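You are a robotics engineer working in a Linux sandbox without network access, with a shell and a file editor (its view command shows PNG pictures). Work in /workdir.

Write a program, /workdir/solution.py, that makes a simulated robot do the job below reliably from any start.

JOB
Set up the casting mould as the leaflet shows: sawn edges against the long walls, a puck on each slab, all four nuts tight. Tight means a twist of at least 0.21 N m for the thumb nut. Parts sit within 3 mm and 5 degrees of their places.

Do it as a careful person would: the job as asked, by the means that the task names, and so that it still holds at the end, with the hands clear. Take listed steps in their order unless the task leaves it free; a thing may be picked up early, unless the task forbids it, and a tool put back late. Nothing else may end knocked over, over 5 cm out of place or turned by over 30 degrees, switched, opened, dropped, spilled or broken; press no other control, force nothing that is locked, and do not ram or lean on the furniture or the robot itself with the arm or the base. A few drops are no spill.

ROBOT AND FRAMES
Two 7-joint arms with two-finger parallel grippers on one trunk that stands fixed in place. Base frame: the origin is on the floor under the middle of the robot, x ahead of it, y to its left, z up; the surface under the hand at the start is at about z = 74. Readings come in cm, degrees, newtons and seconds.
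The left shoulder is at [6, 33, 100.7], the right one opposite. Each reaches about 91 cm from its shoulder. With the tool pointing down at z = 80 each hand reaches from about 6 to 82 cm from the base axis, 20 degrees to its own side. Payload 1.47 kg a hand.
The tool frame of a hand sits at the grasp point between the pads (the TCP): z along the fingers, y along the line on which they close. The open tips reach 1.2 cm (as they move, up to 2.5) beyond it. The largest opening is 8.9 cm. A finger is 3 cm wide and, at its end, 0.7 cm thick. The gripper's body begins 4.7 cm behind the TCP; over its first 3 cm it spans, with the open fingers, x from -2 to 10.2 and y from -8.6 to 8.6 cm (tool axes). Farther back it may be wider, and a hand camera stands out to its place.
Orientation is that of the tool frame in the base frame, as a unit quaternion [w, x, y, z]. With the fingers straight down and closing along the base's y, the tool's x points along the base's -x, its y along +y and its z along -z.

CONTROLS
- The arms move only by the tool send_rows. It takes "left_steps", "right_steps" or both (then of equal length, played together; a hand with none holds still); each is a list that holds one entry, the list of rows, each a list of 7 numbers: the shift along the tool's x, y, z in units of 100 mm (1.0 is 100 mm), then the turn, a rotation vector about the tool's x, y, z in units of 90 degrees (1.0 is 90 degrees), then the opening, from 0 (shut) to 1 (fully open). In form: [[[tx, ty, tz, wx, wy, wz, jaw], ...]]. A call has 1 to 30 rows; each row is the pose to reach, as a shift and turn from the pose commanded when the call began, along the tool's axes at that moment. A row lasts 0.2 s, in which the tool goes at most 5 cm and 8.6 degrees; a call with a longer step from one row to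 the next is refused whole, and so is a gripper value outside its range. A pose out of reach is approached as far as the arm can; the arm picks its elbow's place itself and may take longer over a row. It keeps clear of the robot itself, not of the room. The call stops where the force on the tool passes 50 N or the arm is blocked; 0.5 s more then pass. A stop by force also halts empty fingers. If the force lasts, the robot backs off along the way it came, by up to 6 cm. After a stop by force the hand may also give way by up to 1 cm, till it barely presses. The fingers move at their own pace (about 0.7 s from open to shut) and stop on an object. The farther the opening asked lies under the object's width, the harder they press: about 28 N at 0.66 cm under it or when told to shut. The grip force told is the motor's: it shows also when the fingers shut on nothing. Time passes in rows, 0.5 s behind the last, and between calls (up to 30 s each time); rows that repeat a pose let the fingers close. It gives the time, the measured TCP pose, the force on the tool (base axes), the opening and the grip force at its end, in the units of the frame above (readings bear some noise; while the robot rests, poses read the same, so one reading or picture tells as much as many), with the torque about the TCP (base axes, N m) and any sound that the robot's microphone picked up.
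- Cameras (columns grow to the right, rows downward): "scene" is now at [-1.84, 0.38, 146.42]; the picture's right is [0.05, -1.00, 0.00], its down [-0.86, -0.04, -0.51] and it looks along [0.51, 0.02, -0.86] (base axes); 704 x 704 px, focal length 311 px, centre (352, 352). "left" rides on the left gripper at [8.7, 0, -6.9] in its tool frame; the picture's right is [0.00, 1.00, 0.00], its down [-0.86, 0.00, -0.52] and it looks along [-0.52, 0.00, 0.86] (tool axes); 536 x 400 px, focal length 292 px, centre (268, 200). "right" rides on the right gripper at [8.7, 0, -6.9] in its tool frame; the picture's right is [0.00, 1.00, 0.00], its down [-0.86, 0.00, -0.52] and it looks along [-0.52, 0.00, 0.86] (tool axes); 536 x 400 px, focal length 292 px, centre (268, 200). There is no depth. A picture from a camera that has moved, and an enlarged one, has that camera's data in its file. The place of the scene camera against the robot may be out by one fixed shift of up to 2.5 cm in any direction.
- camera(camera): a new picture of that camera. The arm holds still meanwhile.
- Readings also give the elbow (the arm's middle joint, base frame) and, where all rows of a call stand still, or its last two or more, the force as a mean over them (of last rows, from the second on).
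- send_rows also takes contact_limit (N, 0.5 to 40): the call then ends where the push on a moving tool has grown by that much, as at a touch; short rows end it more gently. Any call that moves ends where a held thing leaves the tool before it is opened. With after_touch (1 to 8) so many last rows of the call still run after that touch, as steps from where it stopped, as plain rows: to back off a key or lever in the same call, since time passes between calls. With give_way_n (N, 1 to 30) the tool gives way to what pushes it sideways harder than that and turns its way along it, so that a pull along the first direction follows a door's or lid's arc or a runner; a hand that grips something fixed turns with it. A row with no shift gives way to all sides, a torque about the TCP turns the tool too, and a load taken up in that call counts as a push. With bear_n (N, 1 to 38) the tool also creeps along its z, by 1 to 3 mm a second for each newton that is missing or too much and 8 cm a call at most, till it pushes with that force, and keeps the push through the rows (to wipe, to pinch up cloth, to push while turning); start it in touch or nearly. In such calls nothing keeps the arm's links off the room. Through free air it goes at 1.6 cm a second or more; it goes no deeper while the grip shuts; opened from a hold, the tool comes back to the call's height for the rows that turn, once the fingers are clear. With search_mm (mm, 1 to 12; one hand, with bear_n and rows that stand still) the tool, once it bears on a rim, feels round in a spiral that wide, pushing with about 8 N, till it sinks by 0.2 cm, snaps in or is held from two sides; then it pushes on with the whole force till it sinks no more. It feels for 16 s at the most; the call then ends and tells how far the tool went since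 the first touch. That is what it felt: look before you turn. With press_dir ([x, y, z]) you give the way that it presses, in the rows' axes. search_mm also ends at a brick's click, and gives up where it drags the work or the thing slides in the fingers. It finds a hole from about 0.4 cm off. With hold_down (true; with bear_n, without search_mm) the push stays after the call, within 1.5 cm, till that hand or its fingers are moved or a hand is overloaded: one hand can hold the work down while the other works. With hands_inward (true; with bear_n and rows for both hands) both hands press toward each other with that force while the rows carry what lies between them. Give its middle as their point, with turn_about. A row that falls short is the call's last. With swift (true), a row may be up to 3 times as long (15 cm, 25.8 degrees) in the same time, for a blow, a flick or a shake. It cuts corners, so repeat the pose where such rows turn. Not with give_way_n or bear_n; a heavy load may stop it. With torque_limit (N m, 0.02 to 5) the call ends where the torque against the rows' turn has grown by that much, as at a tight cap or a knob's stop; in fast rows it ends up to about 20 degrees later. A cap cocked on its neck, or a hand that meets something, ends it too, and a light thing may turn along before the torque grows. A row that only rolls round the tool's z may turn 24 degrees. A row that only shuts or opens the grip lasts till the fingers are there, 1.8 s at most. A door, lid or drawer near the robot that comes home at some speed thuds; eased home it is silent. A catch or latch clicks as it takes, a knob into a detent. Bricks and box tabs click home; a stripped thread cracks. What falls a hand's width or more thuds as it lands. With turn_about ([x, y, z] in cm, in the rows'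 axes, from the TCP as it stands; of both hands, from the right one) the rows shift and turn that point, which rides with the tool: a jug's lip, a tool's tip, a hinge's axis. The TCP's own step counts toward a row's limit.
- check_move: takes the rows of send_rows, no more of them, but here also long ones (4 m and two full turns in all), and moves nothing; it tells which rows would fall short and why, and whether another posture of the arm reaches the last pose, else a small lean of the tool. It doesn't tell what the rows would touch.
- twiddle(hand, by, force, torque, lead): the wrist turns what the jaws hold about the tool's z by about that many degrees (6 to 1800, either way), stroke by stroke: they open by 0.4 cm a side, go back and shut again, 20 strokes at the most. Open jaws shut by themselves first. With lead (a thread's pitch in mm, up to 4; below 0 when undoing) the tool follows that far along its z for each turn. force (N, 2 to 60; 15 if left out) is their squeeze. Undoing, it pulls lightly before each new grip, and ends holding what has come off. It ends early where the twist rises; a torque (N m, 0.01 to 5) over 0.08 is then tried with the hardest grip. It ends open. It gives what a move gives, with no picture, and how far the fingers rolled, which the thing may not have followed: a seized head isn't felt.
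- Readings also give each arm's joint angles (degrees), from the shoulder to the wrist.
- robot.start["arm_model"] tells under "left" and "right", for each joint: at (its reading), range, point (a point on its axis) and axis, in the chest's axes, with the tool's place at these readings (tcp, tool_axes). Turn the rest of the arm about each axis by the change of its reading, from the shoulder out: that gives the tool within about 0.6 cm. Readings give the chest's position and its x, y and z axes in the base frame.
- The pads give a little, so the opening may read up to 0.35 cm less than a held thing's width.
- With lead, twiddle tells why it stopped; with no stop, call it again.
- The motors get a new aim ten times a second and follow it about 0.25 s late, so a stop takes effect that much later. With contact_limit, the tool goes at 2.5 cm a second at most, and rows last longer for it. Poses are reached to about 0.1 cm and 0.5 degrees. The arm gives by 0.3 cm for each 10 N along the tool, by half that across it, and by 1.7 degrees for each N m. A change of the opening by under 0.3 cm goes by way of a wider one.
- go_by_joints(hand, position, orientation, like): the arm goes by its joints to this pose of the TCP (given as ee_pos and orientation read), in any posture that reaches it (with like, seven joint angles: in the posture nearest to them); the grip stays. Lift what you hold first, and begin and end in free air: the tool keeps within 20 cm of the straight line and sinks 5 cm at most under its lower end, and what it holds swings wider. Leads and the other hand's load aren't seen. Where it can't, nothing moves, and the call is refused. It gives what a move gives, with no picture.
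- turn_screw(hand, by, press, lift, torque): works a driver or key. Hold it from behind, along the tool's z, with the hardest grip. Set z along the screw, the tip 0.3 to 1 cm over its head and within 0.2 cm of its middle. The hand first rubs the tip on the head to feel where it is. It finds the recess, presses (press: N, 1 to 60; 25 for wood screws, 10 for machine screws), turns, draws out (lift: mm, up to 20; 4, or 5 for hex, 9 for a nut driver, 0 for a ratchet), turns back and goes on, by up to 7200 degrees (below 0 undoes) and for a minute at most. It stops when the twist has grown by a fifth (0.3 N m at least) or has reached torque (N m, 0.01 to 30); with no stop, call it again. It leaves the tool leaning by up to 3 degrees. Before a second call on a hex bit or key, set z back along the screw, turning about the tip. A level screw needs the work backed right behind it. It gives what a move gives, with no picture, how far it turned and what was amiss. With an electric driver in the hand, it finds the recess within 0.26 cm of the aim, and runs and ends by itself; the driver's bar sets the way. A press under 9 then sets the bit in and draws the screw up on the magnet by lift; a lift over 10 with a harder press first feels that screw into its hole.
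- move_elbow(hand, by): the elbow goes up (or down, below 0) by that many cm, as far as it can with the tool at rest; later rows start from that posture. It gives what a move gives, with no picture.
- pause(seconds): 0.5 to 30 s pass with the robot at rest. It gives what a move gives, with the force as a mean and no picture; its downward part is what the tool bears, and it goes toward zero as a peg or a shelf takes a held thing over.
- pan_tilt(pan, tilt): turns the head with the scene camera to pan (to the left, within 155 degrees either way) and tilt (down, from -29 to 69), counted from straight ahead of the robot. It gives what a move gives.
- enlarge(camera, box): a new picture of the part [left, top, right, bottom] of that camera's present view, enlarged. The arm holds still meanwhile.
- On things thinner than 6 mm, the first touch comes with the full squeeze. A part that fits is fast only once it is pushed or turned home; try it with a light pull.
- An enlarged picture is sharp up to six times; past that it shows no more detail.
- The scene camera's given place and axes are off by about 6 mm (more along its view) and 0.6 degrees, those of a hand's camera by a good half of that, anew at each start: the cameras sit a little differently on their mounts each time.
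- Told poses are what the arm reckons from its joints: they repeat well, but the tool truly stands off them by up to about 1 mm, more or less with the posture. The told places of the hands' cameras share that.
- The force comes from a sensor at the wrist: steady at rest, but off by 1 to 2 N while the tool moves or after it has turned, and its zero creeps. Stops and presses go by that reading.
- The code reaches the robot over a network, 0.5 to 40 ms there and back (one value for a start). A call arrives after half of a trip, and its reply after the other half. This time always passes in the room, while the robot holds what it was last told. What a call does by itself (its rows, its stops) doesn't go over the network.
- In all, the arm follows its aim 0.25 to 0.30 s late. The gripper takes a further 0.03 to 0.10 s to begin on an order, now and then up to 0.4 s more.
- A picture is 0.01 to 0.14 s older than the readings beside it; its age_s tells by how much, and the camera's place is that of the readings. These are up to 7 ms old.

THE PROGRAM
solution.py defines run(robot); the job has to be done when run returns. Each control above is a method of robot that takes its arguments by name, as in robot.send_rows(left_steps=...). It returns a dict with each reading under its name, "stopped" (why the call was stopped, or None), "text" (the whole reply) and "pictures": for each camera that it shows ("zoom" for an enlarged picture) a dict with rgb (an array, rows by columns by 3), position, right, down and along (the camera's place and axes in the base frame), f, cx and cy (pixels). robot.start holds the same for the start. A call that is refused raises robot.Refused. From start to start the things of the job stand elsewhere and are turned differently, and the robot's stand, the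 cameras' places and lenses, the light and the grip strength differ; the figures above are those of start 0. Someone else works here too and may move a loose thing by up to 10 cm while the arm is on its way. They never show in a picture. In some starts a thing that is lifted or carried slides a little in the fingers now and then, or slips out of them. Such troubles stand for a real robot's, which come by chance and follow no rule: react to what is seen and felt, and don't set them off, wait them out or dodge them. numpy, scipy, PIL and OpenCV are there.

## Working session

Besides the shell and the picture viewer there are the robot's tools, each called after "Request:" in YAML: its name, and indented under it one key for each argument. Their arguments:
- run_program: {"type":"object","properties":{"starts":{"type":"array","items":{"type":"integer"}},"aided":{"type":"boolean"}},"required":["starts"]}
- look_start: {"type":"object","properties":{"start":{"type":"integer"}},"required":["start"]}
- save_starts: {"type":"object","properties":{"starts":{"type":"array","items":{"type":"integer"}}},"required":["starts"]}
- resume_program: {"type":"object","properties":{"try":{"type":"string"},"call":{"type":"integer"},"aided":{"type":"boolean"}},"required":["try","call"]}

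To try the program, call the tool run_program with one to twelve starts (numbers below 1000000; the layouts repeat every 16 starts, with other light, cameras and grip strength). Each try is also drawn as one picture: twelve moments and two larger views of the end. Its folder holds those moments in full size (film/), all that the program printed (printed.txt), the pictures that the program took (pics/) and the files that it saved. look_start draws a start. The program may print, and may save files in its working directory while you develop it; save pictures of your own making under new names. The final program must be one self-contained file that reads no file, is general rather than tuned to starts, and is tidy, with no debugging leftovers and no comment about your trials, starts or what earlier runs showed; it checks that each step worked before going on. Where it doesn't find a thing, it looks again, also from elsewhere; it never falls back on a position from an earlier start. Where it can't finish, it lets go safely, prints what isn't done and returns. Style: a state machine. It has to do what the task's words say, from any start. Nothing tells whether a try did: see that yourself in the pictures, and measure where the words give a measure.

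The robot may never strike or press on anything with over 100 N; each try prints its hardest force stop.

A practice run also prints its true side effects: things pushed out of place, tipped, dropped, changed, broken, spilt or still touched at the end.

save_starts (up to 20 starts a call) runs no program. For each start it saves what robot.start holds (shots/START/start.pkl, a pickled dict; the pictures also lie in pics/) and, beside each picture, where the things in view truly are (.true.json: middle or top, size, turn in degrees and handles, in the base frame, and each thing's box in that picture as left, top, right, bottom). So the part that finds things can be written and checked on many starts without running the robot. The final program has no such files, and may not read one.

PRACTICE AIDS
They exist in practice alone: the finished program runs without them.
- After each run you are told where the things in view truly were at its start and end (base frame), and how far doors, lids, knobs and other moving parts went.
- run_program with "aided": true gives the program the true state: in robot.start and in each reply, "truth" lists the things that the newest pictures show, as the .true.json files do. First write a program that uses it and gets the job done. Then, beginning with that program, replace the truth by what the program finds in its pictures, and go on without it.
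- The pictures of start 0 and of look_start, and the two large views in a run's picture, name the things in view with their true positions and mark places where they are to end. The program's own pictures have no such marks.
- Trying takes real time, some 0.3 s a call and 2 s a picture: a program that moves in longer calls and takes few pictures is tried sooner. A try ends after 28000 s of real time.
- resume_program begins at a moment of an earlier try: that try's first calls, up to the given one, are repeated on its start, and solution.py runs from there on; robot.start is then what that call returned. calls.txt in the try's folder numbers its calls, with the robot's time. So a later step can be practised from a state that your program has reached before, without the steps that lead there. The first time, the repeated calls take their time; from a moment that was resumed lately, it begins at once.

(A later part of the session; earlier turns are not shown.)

```bash
cd /workdir && cat src/50_rig.py src/55_bench.py
```

```text
# ---------------------------------------------------------------------------
# The robot: arms, moves and pictures
# ---------------------------------------------------------------------------

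ROWS_PER_CALL = 30
CRUISE_LEVELS = TABLE_TOP + np.array([0, 5.8, 8, 10.3, 12, 16, 22])
SWING_LEVEL = TABLE_TOP + 16


class Trouble(Exception):
    """A step did not go as planned."""


def anywhere(joints):
    return True


def line(A, B, step=4.0, spin=8.0):
    """Poses from A (left out) to B, at most `step` cm and `spin` degrees apart."""
    distance, degrees = apart(A, B)
    n = int(max(1, np.ceil(distance / step), np.ceil(degrees / spin)))
    return [between(A, B, k / n) for k in range(1, n + 1)]


def sweep(A, B, long_way=False, bow=np.zeros(3)):
    """Poses from A (left out) to B that begin and end gently and bow out by the vector `bow`."""
    _, _, z, w = Rotation.from_matrix((B @ inv(A))[:3, :3]).as_quat(canonical=True)
    twist = np.degrees(2 * np.arctan2(z, w))
    twist -= long_way * np.copysign(360, twist)
    tilt, way = rotvec(turn(Z, -twist) @ B @ inv(A)), B[:3, 3] - A[:3, 3]
    rows = max((np.linalg.norm(way) + np.pi * np.linalg.norm(bow)) / 4.6, (abs(twist) + np.linalg.norm(tilt)) / 8.2)
    if rows < 0.01:
        return []
    speeds = np.r_[0.25, 0.6, np.ones(max(0, int(np.ceil(rows - 1.7)))), 0.6, 0.25]
    return [pose((turn(Z, s * twist) @ turn(tilt, s) @ A)[:3, :3], A[:3, 3] + s * way + np.sin(np.pi * s) * bow)
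            for s in np.cumsum(speeds) / speeds.sum()]


def arc(T, point, degrees, step, rise=0.0):
    """Poses from T (left out) round the vertical through a point, which begin and end gently."""
    speeds = np.r_[0.4, np.ones(max(0, int(np.ceil(abs(degrees) / step - 0.8)))), 0.4]
    return [turned_about(raised(T, s * rise), point, Z, s * degrees) for s in np.cumsum(speeds) / speeds.sum()]


def settled(path):
    """The path, with time at its end for the arm to come to rest."""
    return list(path) + [path[-1]] * 2


def backed(T, distance):
    return T @ shift(0, 0, -distance)


class Arm:
    def __init__(self, name, start):
        self.name, self.camera = name, Camera(name)
        self.kinematics = Kinematics(start["arm_model"][name], start["chest position"])
        self.side = self.kinematics.side
        self.rest = tool_pose(self.kinematics.shoulder + [30, 16 * self.side, 1], -20 * self.side, 10)
        self.rest_joints = self.kinematics.joints(self.rest)
        self.held = self.grip = self.width = None
        self.read(start)
        self.jaw = self.gap

    def read(self, reply):
        w, *xyz = reply[f"{self.name}_orientation"]
        self.T = pose(Rotation.from_quat([*xyz, w]).as_matrix(), reply[f"{self.name}_ee_pos"])
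        self.gap, self.squeeze = reply[f"{self.name}_finger_gap"], reply[f"{self.name}_grip_force"]
        self.force, self.torque, self.joints = (np.array(reply[f"{self.name}_{key}"], float)
                                                for key in ("wrist_force", "torque", "joint angles"))
        if self.held:
            self.held.T = self.T @ self.grip

    def take(self, body):
        self.held, self.grip = body, inv(self.T) @ body.T

    def has_lost_hold(self):
        return self.gap < self.width - 0.5

    def load(self):
        """The gripper with what it holds, in the tool's frame."""
        return Hull.joined([gripper(self.gap)] + ([self.held.shape.hull.moved(self.grip)] if self.held else []))

    def links(self):
        return Solids([rod(a - 0.6 * r * unit(b - a), b + 0.6 * r * unit(b - a), r)
                       for a, b, r in self.kinematics.links(self.joints)])

    def after(self, joints, path):
        """The joint angles at the end of a path, or None if the arm can't follow it."""
        passed = self.kinematics.follow(joints, path)
        return np.vstack([joints, passed])[-1] if len(passed) == len(path) else None

    def inward(self, point):
        return unit((self.kinematics.shoulder - point) * [1, 1, 0])

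    def above(self, T):
        """A pose near T that is high enough for a swing."""
        rise = max(0, SWING_LEVEL - self.load().moved(T).points[:, 2].min())
        options = [shift(rise * (Z + share * self.inward(T[:3, 3]))) @ T for share in (0, 0.5, 1)]
        return options[np.argmin(np.minimum(self.kinematics.strain(options), 50) + [0, 0.2, 0.5])]


class Rig:
    def __init__(self, robot):
        self.robot = robot
        self.arms = self.left, self.right = Arm("left", robot.start), Arm("right", robot.start)
        self.head = Camera("scene")
        self.overview = None

    def other(self, arm):
        return self.right if arm is self.left else self.left

    def holders(self, body):
        return [arm for arm in self.arms if arm.held is body]

    def call(self, control, **arguments):
        try:
            reply = getattr(self.robot, control)(**arguments)
        except self.robot.Refused as refusal:
            raise Trouble(f"{control} was refused: {refusal}") from None
        for arm in self.arms:
            if f"{arm.name}_ee_pos" in reply:
                arm.read(reply)
        return reply

    def play(self, paths, **options):
        """Takes each arm through its list of poses. Returns why that ended early, or None."""
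        count, starts = max(len(path) for path in paths.values()), {arm: arm.T for arm in paths}
        for first in range(0, count, ROWS_PER_CALL):
            steps = {}
            for arm, path in paths.items():
                poses = (list(path) + [path[-1]] * (count - len(path)))[first:first + ROWS_PER_CALL]
                jaw = float(np.clip(arm.jaw / FULL_GAP, 0, 1))
                rows = [to_vector(inv(starts[arm]) @ T) / [10, 10, 10, 90, 90, 90] for T in poses]
                steps[f"{arm.name}_steps"], starts[arm] = [[row.tolist() + [jaw] for row in rows]], poses[-1]
            stopped = self.call("send_rows", **steps, **options)["stopped"]
            if stopped:
                return stopped
        return None

    def move(self, arm, goal, step=4.0, **options):
        return self.play({arm: settled(line(arm.T, goal, step))}, **options)

    def set_jaw(self, arm, gap):
        arm.jaw = gap
        self.play({arm: [arm.T] * 2})

    def drive(self, paths, **options):
        """Like play, but the arms have to get through."""
        stopped = self.play({arm: settled(path or [arm.T]) for arm, path in paths.items()}, **options)
        if stopped:
            raise Trouble(stopped)
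        if any(path and apart(arm.T, path[-1])[0] > 1.0 for arm, path in paths.items()):
            raise Trouble("a move fell short")

    def route(self, arm, joints, start, goal, load, obstacles, onward, other_joints):
        """A way for the load that is free, as low and as straight as can be, or None.

        `onward` tells whether the arm can go on from the joint angles that it ends with.
        """
        other_links = self.other(arm).kinematics.balls(other_joints)
        ends = [load.moved(T) for T in (start, goal)]
        end_gaps = [hull.gap(obstacles) for hull in ends]
        inward, tried = arm.inward((start[:3, 3] + goal[:3, 3]) / 2), set()

        def clear(T):
            hull = load.moved(T)
            away = [np.linalg.norm((hull.points - end.points)[:, :2], axis=1).min() for end in ends]
            return hull.gap(obstacles, 1.6) > min(1.5, *(gap - 0.15 + 0.15 * d for gap, d in zip(end_gaps, away)))

        for bow, long_way in itertools.product((0, 5, 12, -8, 22), (False, True)):
            failures = 0
            for level in CRUISE_LEVELS[int(apart(start, goal)[0] > 8):]:
                rises = [max(0, level - hull.points[:, 2].min()) for hull in ends]
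                if (bow, long_way, *rises) in tried or failures > 1:
                    continue
                tried.add((bow, long_way, *rises))
                A, B = (shift(rise * Z + max(0, rise - 4) * 0.06 * max(bow, 0) * inward) @ T
                        for rise, T in zip(rises, (start, goal)))
                path = sweep(start, A) + sweep(A, B, long_way, bow * inward) + sweep(B, goal)
                if not all(map(clear, path)):
                    continue
                passed = np.vstack([joints, arm.kinematics.follow(joints, path)])
                if (len(passed) > len(path) and onward(passed[-1])
                        and all(gap_between_balls(arm.kinematics.balls(q), other_links) > 0 for q in passed[1::2])):
                    return path
                failures += 1
        return None

    def glide(self, arm, goal, obstacles, onward=anywhere):
        """Goes to the goal round the obstacles, out of the present posture. Tells whether there was a way."""
        other = self.other(arm)
        obstacles = Hull.joined([obstacles, gripper(other.gap).moved(other.T)])
        path = self.route(arm, arm.joints, arm.T, goal, arm.load(), obstacles, onward, other.joints)
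        if path:
            self.drive({arm: path})
        return path is not None

    def posture_for(self, arm, goal, obstacles, onward=anywhere):
        """Joint angles above the goal from which the arm can come down to it and go on, or None."""
        high = arm.above(goal)
        postures, strains = arm.kinematics.postures(high)
        for k in np.argsort(strains[0])[[0, 2, 3, 5]]:
            if np.isfinite(strains[0, k]):
                joints = arm.after(postures[0, k], sweep(high, goal))
                if joints is not None and onward(joints):
                    return postures[0, k]
        return None

    def travel(self, arm, goal, obstacles, onward=anywhere):
        """Goes up, swings over into a fresh posture, and comes down to the goal."""
        distance, degrees = apart(arm.T, goal)
        if distance < 0.2 and degrees < 1:
            return
        if (arm.held or (distance < 12 and degrees < 45)) and self.glide(arm, goal, obstacles, onward):
            return
        posture = self.posture_for(arm, goal, obstacles, onward)
        if posture is not None:
            rise = sweep(arm.T, arm.above(arm.T))
            if rise:
                self.play({arm: rise})
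            if not self.swing(arm, posture, obstacles):
                if self.swing(arm, arm.rest_joints, obstacles) or self.glide(arm, arm.rest, obstacles):
                    self.swing(arm, posture, obstacles)
        if not self.glide(arm, goal, obstacles):
            raise Trouble(f"no free way for the {arm.name} hand")

    def park(self, arm, obstacles):
        if apart(arm.T, arm.rest)[0] > 1:
            self.travel(arm, arm.rest, obstacles)

    def swing(self, arm, joints, obstacles):
        """Goes by the joints into a posture, if that way is free. Tells whether it did."""
        poses = [arm.kinematics.forward(q)[2] for q in np.linspace(arm.joints, joints, 12)]
        if any(arm.load().moved(T).gap(obstacles) < 2 for T in poses[1:]):
            return False
        *xyz, w = Rotation.from_matrix(poses[-1][:3, :3]).as_quat().tolist()
        try:
            self.call("go_by_joints", hand=arm.name, position=poses[-1][:3, 3].tolist(), orientation=[w, *xyz],
                      like=joints.tolist())
        except Trouble:
            return False
        return apart(arm.T, poses[-1])[0] < 1.5

    def view_of(self, picture, camera):
        parts = [solids for arm in self.arms
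                 for solids in (gripper(arm.gap).solids.moved(arm.T).grown(0.25), arm.links())]
        view = View(picture, camera, Solids.joined(parts))
        for arm in self.arms:
            if camera is arm.camera:
                view.told = arm.T @ HAND_CAMERA
        return view

    def snap(self, camera):
        view = self.view_of(self.call("camera", camera=camera.name)["pictures"][camera.name], camera)
        if camera is self.head:
            self.overview = view
        return view

    def zoom(self, points):
        """An enlarged picture from the head that takes in these points."""
        size = self.overview.size
        pixels = self.overview.project(points)
        side = int(np.clip(np.ptp(pixels, axis=0).max() + 8, size.min() / 6, size.min()))
        left, top = np.clip((pixels.min(0) + pixels.max(0) - side) / 2, 0, size - side).astype(int).tolist()
        reply = self.call("enlarge", camera="scene", box=[left, top, left + side, top + side])
        return self.view_of(reply["pictures"]["zoom"], self.head)

# ---------------------------------------------------------------------------
# What is known of the bench
# ---------------------------------------------------------------------------

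WALL_HEIGHT = 2 * LONG_WALL.half[2]
BAR_TOP = WALL_HEIGHT + 2 * BAR.half[2]


@dataclasses.dataclass(eq=False)
class Slot:
    """A part's place on the plate; `entry` is how far it slides down between guides to get there."""
    name: str
    shape: Shape
    T: np.ndarray
    entry: float
    body: Body = None
    done: bool = False


def leaflet_slots():
    """The places of the parts, in the order of the leaflet's steps."""
    rows, sides = {"far": 1, "near": -1}, {"left": 1, "right": -1}
    quarters = [(f"{row} {side}", rows[row], sides[side]) for row in rows for side in sides]
    slab_x, slab_top = STUD_X - LONG_WALL.half[1] - RED_SLAB.half[1], 2 * RED_SLAB.half[2]
    slots = []

    def add(where, shape, x, y, bottom, yaw, entry):
        slots.append(Slot(f"{where} {shape.name}", shape, shift(x, y, bottom + shape.half[2]) @ turn(Z, yaw), entry))

    for row, a in rows.items():
        add(row, LONG_WALL, a * STUD_X, 0, 0, a * 90, STUD_HEIGHT)
    for side, b in (("left", 1), ("middle", 0), ("right", -1)):
        add(side, SHORT_WALL, 0, b * GROOVE_STEP, 0, 0, WALL_HEIGHT)
    for where, a, b in quarters:
        add(where, YELLOW_SLAB if a == b else RED_SLAB, a * slab_x, b * STUD_Y, 0, a * 90, WALL_HEIGHT)
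    for where, a, b in quarters:
        add(where, PUCK, a * (slab_x + 0.1), b * STUD_Y, slab_top, 0, 0)
    for side in ("right", "left"):
        add(side, BAR, 0, sides[side] * STUD_Y, WALL_HEIGHT, 0, STUD_HEIGHT - WALL_HEIGHT)
    for where, a, b in quarters:
        add(where, NUT, a * STUD_X, b * STUD_Y, BAR_TOP, 0, STUD_HEIGHT - BAR_TOP)
    return slots


def levelled(T):
    """The pose turned so that its most nearly vertical axis is vertical."""
    axis = T[:3, np.abs(T[2, :3]).argmax()]
    axis = axis * np.sign(axis[2])
    return turned_about(T, T[:3, 3], unit(np.cross(axis, Z)), angle(axis, Z))


def on_its_side(body):
    """Whether a part has to be turned over before it can go into the mould."""
    return min(angle((body.T @ flip)[:3, 2], Z) for flip in body.shape.flips) > 50


class Bench:
    def __init__(self):
        self.slots, self.parts = leaflet_slots(), []
        self.table = Body(TABLE, shift(0, 0, TABLE_TOP))
        self.plate = self.board = self.leaflet = None

    def assembly(self):
        return [self.plate] + [slot.body for slot in self.slots if slot.body]

    def loose_parts(self, shape=None):
        return [b for b in self.parts if b not in self.assembly() and shape in (None, b.shape)]

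    def missing(self, shape):
        return KIT[shape] - sum(b.shape is shape for b in self.parts)

    def scenery(self, *without):
        return [b for b in (self.table, self.board, self.leaflet, self.plate, *self.parts) if b and b not in without]

    def obstacles(self, *without):
        return Hull.joined([b.hull() for b in self.scenery(*without)])

    def is_over_plate(self, point):
        return np.all(np.abs(apply(inv(self.plate.T), point)[:2]) < np.array(PLATE[:2]) / 2)

    def straying(self, point):
        """How far a point is outside the strip round the board in which there is surely some table under it."""
        at = apply(inv(self.board.T), point)[:2]
        return np.linalg.norm(at - np.clip(at, np.add(BOARD[::2], (-2, -4.7)), np.add(BOARD[1::2], 4.7)))

    def settle(self, body):
        """Lays a part that was seen nearly flat on the table, the board or the plate exactly so, if nothing props it."""
        corners, T = body.shape.corners, levelled(body.T)
        around = self.obstacles(body).near(body.p, body.shape.half[0] + 4)
        if body.shape.round and abs(T[2, 2]) < 0.5:
            T = body.T
        for level in (TABLE_TOP, BOARD_TOP, BOARD_TOP + RAIL_HEIGHT, PLATE_TOP):
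            flat = body.shape.resting(T, level)
            change = np.abs(apply(flat, corners) - apply(body.T, corners))[:, 2].max()
            borne = around.solids.distance(np.r_[body.p[:2], level - 0.3][None])[0] < 0
            if change < 0.25 or (change < 0.8 and borne and body.shape.hull.moved(flat).gap(around) > -0.1):
                body.T = flat
                return
        body.T = raised(body.T, -np.clip(body.hull().gap(around), -0.2, 0.3))

    def pose_of(self, slot):
        return self.plate.T @ slot.T

    def aim_for(self, slot):
        """The slot's pose, going by the walls that guide the part, since these have some play."""
        T = self.pose_of(slot)
        if slot.shape is SHORT_WALL:
            far, near = (apply(s.body.T @ inv(s.T), (s.T[0, 3], *slot.T[1:3, 3])) for s in self.slots[:2])
            return shift((far + near) / 2) @ turn(Z, heading(far - near))
        if slot.shape in SLABS:
            walls = [s for s in self.slots if s.shape is SHORT_WALL and abs(s.T[1, 3] - slot.T[1, 3]) < GROOVE_STEP]
            middle = np.mean([apply(s.body.T, (slot.T[0, 3], 0, 0)) for s in walls], 0)
            return T @ shift(apply(inv(T), middle)[0], 0, 0)
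        return T

    def misplacement(self, slot, body):
        """The shift (in the slot's axes) and the turn by which a part is off a slot."""
        poses = [inv(self.pose_of(slot)) @ body.T @ flip for flip in body.shape.flips]
        return poses[0][:3, 3], min(angle(T[:3, 2], Z) if body.shape.round else apart(T, np.eye(4))[1] for T in poses)

    def is_home(self, slot, body):
        offset, degrees = self.misplacement(slot, body)
        return np.hypot(*offset[:2]) < 0.3 and abs(offset[2]) < 0.3 and degrees < (10 if body.shape.round else 4)

    def has_entered(self, slot, body):
        """Whether a part is in its slot, or needs only to be pushed or screwed home."""
        (x, y, z), degrees = self.misplacement(slot, body)
        if slot.shape in SLABS:
            return abs(x) < 0.6 and -0.4 < y < 5 and abs(z) < 0.35 and degrees < 8
        if slot.shape is NUT:
            return np.hypot(x, y) < 0.3 and -0.4 < z < slot.entry and degrees < 12
        return self.is_home(slot, body)

    def enter(self, slot, body):
        """Notes that a part is in a slot."""
        body.T = min((body.T @ flip for flip in body.shape.flips), key=lambda T: apart(T, self.pose_of(slot))[1])
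        slot.body, slot.done = body, slot.shape is not NUT and self.is_home(slot, body)
        height = body.p[2] if slot.shape is NUT else self.pose_of(slot)[2, 3]
        body.T = levelled(raised(body.T, height - body.p[2]))

    def adopt(self):
        """Enters the loose parts that lie in empty slots."""
        for slot in self.slots:
            for body in self.loose_parts(slot.shape):
                if not slot.body and self.has_entered(slot, body):
                    self.enter(slot, body)

    def site_of(self, body, rolls=(0,)):
        """Where a part lies; for a rough grip it may be taken as if it were rolled a little."""
        if body.shape.round and abs(body.T[2, 2]) < 0.9999:
            body.T = body.T @ turn(Z, heading(body.T[2, :2]))
        poses = [body.shape.resting(body.T @ turn(X, roll), body.bottom()) for roll in rolls]
        site = Site(body.shape, poses, self.obstacles(body), 4.0, (np.array(rolls) / 16) ** 2)
        site.origin, site.ceiling = body.T, body.top()[2] - 0.4 if len(rolls) > 1 else np.inf
        return site

    def site_in(self, slot, body=None):
        """Where the part is let go: a slab short of its wall, to leave room for a finger, and a nut on its stud."""
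        T, poses, costs = self.pose_of(slot), [], []
        if slot.shape in SLABS:
            for short, tilt in itertools.product((1.6, 1.9, 2.2, 2.6, 3.2, 4.0), (0, 5, 10, 15)):
                U = T @ shift(0, short, 0)
                U = turned_about(U, U[:3, 3], self.plate.T[:3, 1], -tilt)
                poses.append(slot.shape.resting(U, PLATE_TOP))
                costs.append(0.3 * short + (tilt / 12) ** 2)
        site = Site(slot.shape, poses or [T], self.obstacles(body), slot.entry, costs or 0.0, (0.5, 0.25))
        site.origin, site.spins = T, 5 if slot.shape is NUT else 1
        return site

    def site_before(self, slot):
        """Where a long wall can stand on the plate for both hands to take it by its ends."""
        shorts = np.arange(4.0, 2 * STUD_X - 2.2, 1.4)
        poses = [self.plate.T @ slot.T @ shift(0, short, 0) for short in shorts]
        return Site(slot.shape, poses, self.obstacles(), STUD_HEIGHT, 0.05 * shorts)

    def stage_for(self, body, ways=(np.eye(4),)):
        """The free spots on the board and the plate."""
        shape, obstacles, poses, costs = body.shape, self.obstacles(body), [], []
        yaws = range(0, 180 if len(shape.flips) == 4 else 360, 20)
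        if shape.round:
            yaws = [0] if ways[0][2, 2] == 1 else range(0, 360, 45)
        spots = [(apply(self.board.T, (x, y, 0)), self.board) for x in np.arange(-19, 9, 2.5) for y in range(-39, 40, 3)]
        if not shape.round:
            spots += [(apply(self.plate.T, (x, y, 0)), self.plate) for x in (-3, -1.5, 0) for y in np.arange(-2, 3) * 3.125]
        for spot, support in spots:
            if shape.round and (spot[0] > self.board.p[0] - 13 or obstacles.solids.distance((spot + 3.5 * Z)[None])[0] < 3.45):
                continue
            around, floor = obstacles.near(spot, shape.half[0] + 5), support.solids().subset([0])
            for yaw, way in itertools.product(yaws, ways):
                T = shape.resting(shift(spot) @ turn(Z, yaw) @ way, spot[2])
                feet = np.c_[apply(T, shape.corners)[:, :2], np.full(len(shape.corners), spot[2] - 0.7)]
                if floor.distance(feet).max() < -0.6 and shape.hull.moved(raised(T, 0.6)).gap(around, 0.6) > 0.55:
                    poses.append(T)
                    costs.append(0.01 * np.linalg.norm(spot - body.p))
        return Site(shape, poses, obstacles, costs=costs)

    def air_for(self, body):
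        """Poses above the board at which the hands can meet."""
        spots = itertools.product((-17, -8), (-12, 0, 12), (13, 19))
        poses = [shift(self.board.p[0] + x, y, TABLE_TOP + z) @ turn(Z, side * yaw) @ turn(X, roll) for x, y, z in spots
                 for side in (1, -1) for yaw in (65, 90, 115) for roll in range(0, 360, 30)]
        return Site(body.shape, poses, self.obstacles(body), 0, [0.1 * (T[2, 3] - TABLE_TOP - 13) for T in poses], (1.0,), True)
```

```bash
cd /workdir && cat src/40_vision.py; ls; ls runs | tail -30; cat dev/sm dev/tr
```

```text
# ---------------------------------------------------------------------------
# Pictures, and fitting shapes to their edges
# ---------------------------------------------------------------------------

COARSE = 8
LOOK_ALIKES = {"steel": "white", "white": "steel", "red": "scarlet"}


def ramp(value, low, high):
    return np.clip((value - low) / (high - low), 0, 1)


def colour_mask(rgb, colour):
    """How well each pixel fits a colour of the kit, from 0 to 1."""
    r, g, b = np.moveaxis(np.log(rgb + 6), -1, 0)
    ruddy, warm = r - g, g - b
    if colour == "blue":
        return ramp(b - r, 0.15, 0.4)
    if colour == "red":
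        return ramp(ruddy - 0.15 * warm, 0.25, 0.45)
    if colour == "scarlet":
        return ramp(ruddy - 0.6 * warm, 0.62, 0.78)
    if colour == "yellow":
        return ramp(warm, 0.38, 0.6) * ramp(ruddy, 0.55, 0.43)
    level, grey = g - np.percentile(g[::4, ::4], 60), ramp(np.abs(r - b), 0.3, 0.12)
    if colour == "white":
        return grey * ramp(level, -0.15, 0.2)
    if colour == "steel":
        return grey * ramp(level, -0.75, -0.45)
    if colour == "black":
        return ramp(level, -0.4, -1.1)
    return np.maximum(grey * ramp(level, -0.1, -0.35), ramp(level, -0.8, -1.3) * ramp(np.abs(r - b - 0.2), 0.6, 0.45))


class Camera:
    """What has been learnt about a camera: its colour cast, and how it differs from what is told of it.

    `mount` holds three shifts, three turns, and the changes of focal length and centre in hundredths of the former.
    """

    def __init__(self, name):
        self.name, self.mount, self.balance = name, np.zeros(9), np.ones(3, np.float32)
        self.mount_spread = np.r_[np.repeat((2.0, 0.8) if name == "scene" else (0.3, 0.4), 3), 0.8, 0.3, 0.3]
        self.jitter = np.array([0.03] * 3 + [0.02] * 3 if name == "scene" else [0.06] * 3 + [0.08] * 3)


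class View:
    """One picture, with the robot's parts that may hide things in it."""

    def __init__(self, picture, camera, blockers):
        axes = np.column_stack([picture[k] for k in ("right", "down", "along")])
        self.told = pose(Rotation.from_matrix(axes).as_matrix(), picture["position"])
        self.told_f, self.told_centre = picture["f"], np.array([picture["cx"], picture["cy"]]) - 0.5
        self.raw = np.asarray(picture["rgb"])
        self.rgb = cv2.GaussianBlur(self.raw.astype(np.float32), (0, 0), 0.6)
        self.size = np.array(self.rgb.shape[1::-1])
        self.camera, self.blockers, self.masks = camera, blockers, {}
        self.own, self.jitter = np.zeros(6), camera.jitter

    f = property(lambda self: self.told_f * (1 + self.camera.mount[6] / 100))
    centre = property(lambda self: self.told_centre + self.told_f * self.camera.mount[7:] / 100)

    @property
    def T(self):
        return self.told @ from_vector(self.camera.mount[:6]) @ from_vector(self.own)

    def twin(self):
        """The same picture, with a pose that can be fitted without changing this one."""
        twin = copy.copy(self)
        twin.own = self.own.copy()
        return twin

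    def project(self, points):
        q = apply(inv(self.T), points)
        return self.centre + self.f * q[..., :2] / np.maximum(q[..., 2:], 1e-3)

    def inside(self, pixels, margin=0):
        return np.all((pixels >= margin) & (pixels <= self.size - 1 - margin), -1)

    def shows(self, points, solids=None):
        """Which points lie in the picture with nothing in front of them."""
        eye = self.T[:3, 3]
        seen = self.inside(self.project(points), 2)
        if seen.any():
            solids = Solids.joined([self.blockers] + ([solids] if solids else []))
            spots = points[seen]
            middle = spots.mean(0)
            towards = solids.T[:, :3, 3] - middle
            way = eye - middle
            off = np.linalg.norm(towards - np.clip(towards @ way / (way @ way), 0, 1)[:, None] * way, axis=1)
            spread = np.linalg.norm(spots - middle, axis=1).max()
            solids = solids.subset(off < spread + np.linalg.norm(solids.half, axis=1))
            rays = unit(eye - spots)
            seen[seen] = np.isinf(solids.first_hit(spots + 0.12 * rays, eye - 0.5 * rays))
        return seen

    def unblocked(self):
        """A coarse image of where the robot is not in the way."""
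        u, v = np.meshgrid(*(np.arange(0, n + COARSE, COARSE) for n in self.size))
        rays = unit(np.c_[(np.c_[u.ravel(), v.ravel()] - self.centre) / self.f, np.ones(u.size)])
        hits = [self.blockers.first_hit(apply(self.T, 1.5 * r), apply(self.T, 120 * r)) for r in np.array_split(rays, 8)]
        return cv2.erode(np.isinf(np.concatenate(hits)).reshape(u.shape).astype(np.float32), np.ones((3, 3)))

    def open_at(self, pixels):
        return self.inside(pixels) & (self.sample(self.unblocked, pixels / COARSE) > 0.5)

    @staticmethod
    def sample(image, pixels):
        count = pixels.size // 2
        grid = np.zeros((count // 256 + 1, 256, 2), np.float32)
        grid.reshape(-1, 2)[:count] = np.clip(pixels.reshape(-1, 2), -9, 9999)
        values = cv2.remap(image, grid, None, cv2.INTER_LINEAR, borderMode=cv2.BORDER_REPLICATE)
        return values.reshape(-1, *image.shape[2:])[:count].reshape(pixels.shape[:-1] + image.shape[2:])

    def mask(self, colour):
        if colour not in self.masks:
            self.masks[colour] = colour_mask(self.rgb * self.camera.balance, colour).astype(np.float32)
        return self.masks[colour]


class Outline:
    """The edge points of a body that a view shows."""

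    def __init__(self, view, body, scenery, by_colour=False):
        shape, R, others = body.shape, body.T[:3, :3], [b for b in scenery if b is not body]
        sight = apply(inv(body.T), view.T[:3, 3]) - shape.point
        scale = view.f / np.linalg.norm(sight, axis=1)
        sight = unit(sight)
        facing = np.einsum("nfk,nk->nf", shape.normals, sight)
        front = facing > 0
        barrel, rounded = ~shape.normals.any((1, 2)), shape.radius > 0.17
        flank = unit(np.cross(shape.tangent, sight))
        outward = np.where(barrel[:, None], flank * np.sign(shape.radius)[:, None], shape.normals.sum(1))
        flank *= np.sign(np.sum(flank * outward, 1, keepdims=True) + 1e-9)
        rim = barrel | (front[:, 0] != front[:, 1])
        points = shape.point + np.where(rim[:, None], flank, unit(outward)) * np.abs(shape.radius)[:, None]
        breadth = np.where(front, facing * shape.extents * scale[:, None], 99).min(1)
        if by_colour:
            shown = (facing > 0.1) & shape.tinted
            mirroring = (shown & (facing < 0.35) & (facing * shape.extents > 0.3)).any(1) & (shape.colour == "blue")
            keep = ((shown[:, 0] != shown[:, 1]) & ~mirroring) | (barrel & shape.tinted[:, 0])
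            beyond = np.where(shown[:, :1], shape.normals[:, 1], shape.normals[:, 0])
            outward = np.where(barrel[:, None], outward, beyond)
        else:
            keep = (rim | (front.all(1) & ~rounded)) & ((breadth > 3) | (rim & (breadth < 0.5)))
        keep &= np.abs(np.sum(shape.tangent * sight, 1)) < 0.97
        self.whole = np.sum(shape.length[keep])
        keep[keep] = view.shows(apply(body.T, points[keep]), Solids.joined([b.solids() for b in others] + [body.solids().grown(-0.06)]))
        alike = [b.solids() for b in others if b.shape.colour in (shape.colour, LOOK_ALIKES.get(shape.colour, shape.colour))]
        if by_colour and alike and keep.any():
            beside = apply(body.T, points[keep] + 0.2 * flank[keep])
            behind = beside + 30 * unit(beside - view.T[:3, 3])
            keep[keep] = np.isinf(Solids.joined(alike).near(body.p, shape.half[0] + 15).first_hit(beside, behind))
        self.view, self.body, self.points, self.scale = view, body, points[keep], scale[keep]
        self.index, self.length = np.flatnonzero(keep), shape.length[keep]
        world = apply(body.T, self.points)
        self.pixels = view.project(world)
        along = (view.project(world + 0.01 * shape.tangent[keep] @ R.T) - self.pixels) / 0.01
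        self.along = unit(along)
        self.normal = self.along[:, ::-1] * [1, -1]
        away = view.project(world + 0.01 * outward[keep] @ R.T) - self.pixels
        self.normal *= np.sign(np.sum(away * self.normal, 1, keepdims=True) + 1e-12)
        self.share = np.minimum(np.linalg.norm(along, axis=1) * self.length / 10, np.minimum(1, self.length / 0.6))
        self.by_colour = by_colour
        self.offset, self.found = np.zeros(len(world)), np.zeros(len(world), bool)

    def profiles(self, image, steps):
        line = self.pixels[:, None] + steps[None, :, None] * self.normal[:, None]
        return sum(View.sample(image, line + k * self.along[:, None]) for k in (-1, 0, 1)) / 3

    def search(self, reach):
        """Looks across each edge point, as far as `reach` cm, for the edge in the picture."""
        if not len(self.points):
            return self
        limit = np.maximum(reach * self.scale, 2.0)[:, None]
        steps = np.arange(-np.ceil(limit.max()) - 4, np.ceil(limit.max()) + 4.1, 0.5)
        if self.by_colour:
            line = self.profiles(self.view.mask(self.body.shape.colour), steps)
            slope, least = -ndimage.gaussian_filter1d(line, 2.0, axis=1, order=1), 0.06
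        else:
            line = self.profiles(self.view.rgb, steps)
            change = ndimage.gaussian_filter1d(line, 1.0, axis=1, order=1)
            slope, least = np.sqrt(np.square(change) @ np.float32([0.3, 0.5, 0.2])), 1.5
        before, here, after = slope[:, :-2], slope[:, 1:-1], slope[:, 2:]
        steps = steps[1:-1]
        peak = (here >= before) & (here > after) & (here > least) & (np.abs(steps) <= limit)
        peak &= here > 0.5 * ndimage.maximum_filter1d(here, 13, axis=1)
        merit = peak * np.sqrt(np.clip(here, 0, 10 * least)) * np.exp(-(steps / limit) ** 2)
        rows, best = np.arange(len(merit)), merit.argmax(1)
        a, b, c = before[rows, best], here[rows, best], after[rows, best]
        self.found = merit[rows, best] > 0
        self.offset = steps[best] + 0.5 * np.clip(0.5 * (c - a) / np.maximum(2 * b - a - c, 1e-6), -1, 1)
        return self

    def misfit(self):
        """Pixel distances from the found edges, the points, and how the distances grow as they move."""
        camera = self.view.T
        world = apply(self.body.T, self.points)
        q = apply(inv(camera), world)
        slant = q[:, :2] / q[:, 2:]
        miss = np.sum((self.view.centre + self.view.f * slant - self.pixels) * self.normal, 1) - self.offset
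        gradient = np.c_[self.normal, -np.sum(self.normal * slant, 1)] * self.view.f / q[:, 2:]
        return miss, world, gradient @ camera[:3, :3].T

    def matched(self, tolerance):
        """Length of the outline that lies within `tolerance` cm (or a pixel) of an edge in the picture."""
        return np.sum(self.length[self.found & (np.abs(self.offset) < np.maximum(1.0, tolerance * self.scale))])


class Freedom:
    """How far some bodies may be off together: three shifts and three turns in the axes of a frame."""

    def __init__(self, bodies, spread, frame=None):
        self.bodies = bodies if isinstance(bodies, list) else [bodies]
        self.frame = shift(self.bodies[0].p) if frame is None else frame
        self.spread, self.value = np.array(spread, float), np.zeros(6)

    def motion(self):
        return self.frame @ from_vector(self.value) @ inv(self.frame)


def lever(gradient, points, origin, axes):
    return np.c_[gradient @ axes, np.radians(np.cross(points - origin, gradient) @ axes)]


ROUGH = ((1.2, True), (0.7, True), (0.35, True))
WIDE = ((0.8, False), (0.4, False))
FINE = ((0.2, False), (0.1, False), (0.06, False))


def fit(views, freedoms, scenery, stages, fixed=(), jitter=True, mounts=()):
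    """Moves bodies and cameras, within their freedom, till the edges lie on those in the pictures.

    `scenery` lists the bodies that may hide edges; `fixed` bodies are matched but stay.
    """
    bodies = list(dict.fromkeys([b for f in freedoms for b in f.bodies] + list(fixed)))
    origin = {b: b.T for b in bodies}
    shaky = list(views) if jitter else []
    blocks = ([(f, f.value, f.spread) for f in freedoms] + [(v, v.own, v.jitter) for v in shaky]
              + [(c, c.mount, c.mount_spread) for c in mounts])
    ends = np.cumsum([len(value) for _, value, _ in blocks])
    columns = {owner: np.arange(end - len(value), end) for (owner, value, _), end in zip(blocks, ends)}
    prior = 1 / np.concatenate([spread for _, _, spread in blocks]) ** 2
    outlines = []
    for reach, by_colour in stages:
        outlines = [Outline(v, b, scenery, by_colour and bool(b.shape.colour)).search(reach) for b in bodies for v in views]
        outlines = [o for o in outlines if o.found.any()]
        for tightness in (1.0, 0.6, 0.35, 0.25):
            system = np.diag(prior)
            pull = -prior * np.concatenate([value for _, value, _ in blocks])
            for o in outlines:
                miss, points, gradient = o.misfit()
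                noise = np.hypot(0.6, 0.04 * o.scale) if by_colour else np.hypot(0.25, 0.01 * o.scale)
                tolerance = np.maximum(tightness * reach * o.scale, 1.5 * noise)
                weight = o.found * o.share / noise ** 2 / (1 + (miss / tolerance) ** 2) ** 2
                owners = [f for f in freedoms if o.body in f.bodies]
                levers = [lever(gradient, points, apply(f.frame, f.value[:3]), f.frame[:3, :3]) for f in owners]
                eye = o.view.T
                lens = np.c_[np.sum((o.pixels - o.view.centre) * o.normal, 1), o.view.f * o.normal] / 100
                for owner in (o.view, o.view.camera):
                    if owner in columns:
                        owners.append(owner)
                        levers.append(np.c_[-lever(gradient, points, eye[:3, 3], eye[:3, :3]), lens][:, :len(columns[owner])])
                if owners:
                    J, at = np.hstack(levers), np.concatenate([columns[owner] for owner in owners])
                    system[np.ix_(at, at)] += J.T @ (J * weight[:, None])
                    pull[at] -= J.T @ (weight * miss)
            step = np.linalg.solve(system, pull)
            for owner, value, _ in blocks:
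                value += step[columns[owner]]
            for body in bodies:
                body.T = origin[body]
                for f in freedoms:
                    if body in f.bodies:
                        body.T = f.motion() @ body.T
    return outlines


def agreement(views, bodies, scenery):
    """The share of the bodies' edges that the views bear out (0 to 1), and how many outlines' worth they show."""
    shares = []
    for by_colour, tolerance in ((True, 0.15), (False, 0.07)):
        outlines = [Outline(v, b, scenery, by_colour).search(1.5 * tolerance + b.shape.chamfer / 2) for v in views for b in bodies]
        shown = sum(o.length.sum() for o in outlines)
        shares.append(sum(o.matched(tolerance + o.body.shape.chamfer / 2) for o in outlines) / (shown + 0.5))
    return np.mean(shares), sum(o.length.sum() / (o.whole + 1e-6) for o in outlines)


def track(views, bodies, spread, frame, scenery, enough=0.85, leaps=()):
    """Fits bodies that move as one, from near by and if need be from further off. Returns their agreement.

    `leaps` are larger shifts that they may have made.
    """
    start, tries = [b.T for b in bodies], []
    ways = [(stages, np.zeros(3)) for stages in (FINE, ROUGH[1:] + FINE, WIDE + FINE, ((2.0, True),) + ROUGH + FINE)]
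    for stages, leap in ways + [(WIDE + FINE, leap) for leap in leaps]:
        for body, T in zip(bodies, start):
            body.T = shift(leap) @ T
        fit(views, [Freedom(bodies, spread, frame)], scenery, stages, jitter=False)
        doubt = 0.02 * bool(tries) + 0.04 * min(1, bodies[0].moved_since(start[0]))
        tries.append((agreement(views, bodies, scenery)[0] - doubt, [b.T for b in bodies]))
        if tries[-1][0] > enough:
            break
    score, poses = max(tries, key=lambda pair: pair[0])
    for body, T in zip(bodies, poses):
        body.T = T
    return score
all.png
bak
dev
m.png
m2.png
pics
runs
shots
solution.py
src
start0
010_start0
010_start1
010_start13
011_start1
012_start0
013_start0
013_start1
013_start13
014_start0
014_start1
014_start11
014_start12
014_start13
014_start2
014_start4
014_start7
015_start4
016_start4
017_start34
017_start35
017_start37
017_start38
017_start39
017_start40
017_start41
017_start42
017_start43
017_start44
017_start46
017_start47
#!/usr/bin/env python3
# sm RUN [from_call [to_call]] : one line per plan
import sys,re,glob
a=sys.argv[1:];lo=int(a[1]) if len(a)>1 else 0;hi=int(a[2]) if len(a)>2 else 1e9
ab=lambda s:''.join(w[0] for w in s.split()[:-1])+s.split()[-1][:4] if s.strip() else ''
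for f in sorted(glob.glob(f'/workdir/runs/{a[0]}/trace.txt')):
  out='== '+f.split('/')[-2]
  for l in open(f):
    m=re.match(r'#(\d+) (\d+)s (.*)',l)
    if not m: continue
    n,t,r=m.groups()
    if not lo<=int(n)<=hi: continue
    if r.startswith('STATE'):
        st,slot,plan=re.match(r'STATE (\w+) (.*?) ?wall \d+ cpu \d+ ?(.*)',r).groups()
        if st=='approach': out+=f'\n#{n} {t}s {ab(slot)} {plan}'
        elif st in('push_home','tighten','survey','seek','drag_free','review','put_back'): out+=f' [{st[:4]}#{n}]'
        elif st in('hand_over','set_down','fit_in_with_both_hands'): out+=f' [{st[-4:]}]'
    elif r.startswith('  track'):
        nm,v,s,d=re.match(r'  track (.*?) \d+ v \[(.*?)\] (\S+) d \[(.*)\]',r).groups();d=[float(x) for x in d.split()];mv=sum(x*x for x in d[:3])**.5
        out+=' '+('m' if nm.startswith('base') else '')+s[2:]+('w' if ',' in v else '')+(f'({mv:.1f})' if mv>.25 else '')+(f'v{v.split(",")[0]}' if float(s)<.7 else '')
    elif r.startswith('PRINT'): out+=f'\n  !!#{n} '+r[15:80]
  print(out)
#!/bin/bash
# tr RUN from to
awk -v a=$2 -v b=$3 '{n=substr($1,2)+0; if(n>=a&&n<=b)print}' /workdir/runs/$1/trace.txt | sed -E "s/ z \[[^]]*\]//; s/\{'contact_limit': ([0-9.]*)\}/L\1/; s/ +/ /g; s/\[ /[/g; s/-0\. /0 /g; s/ 0\. / 0 /g" | { if [ -z "$4" ]; then sed -E 's/ q \[[^]]*\]//'; else cat; fi; } | cut -c1-${W:-170}
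```

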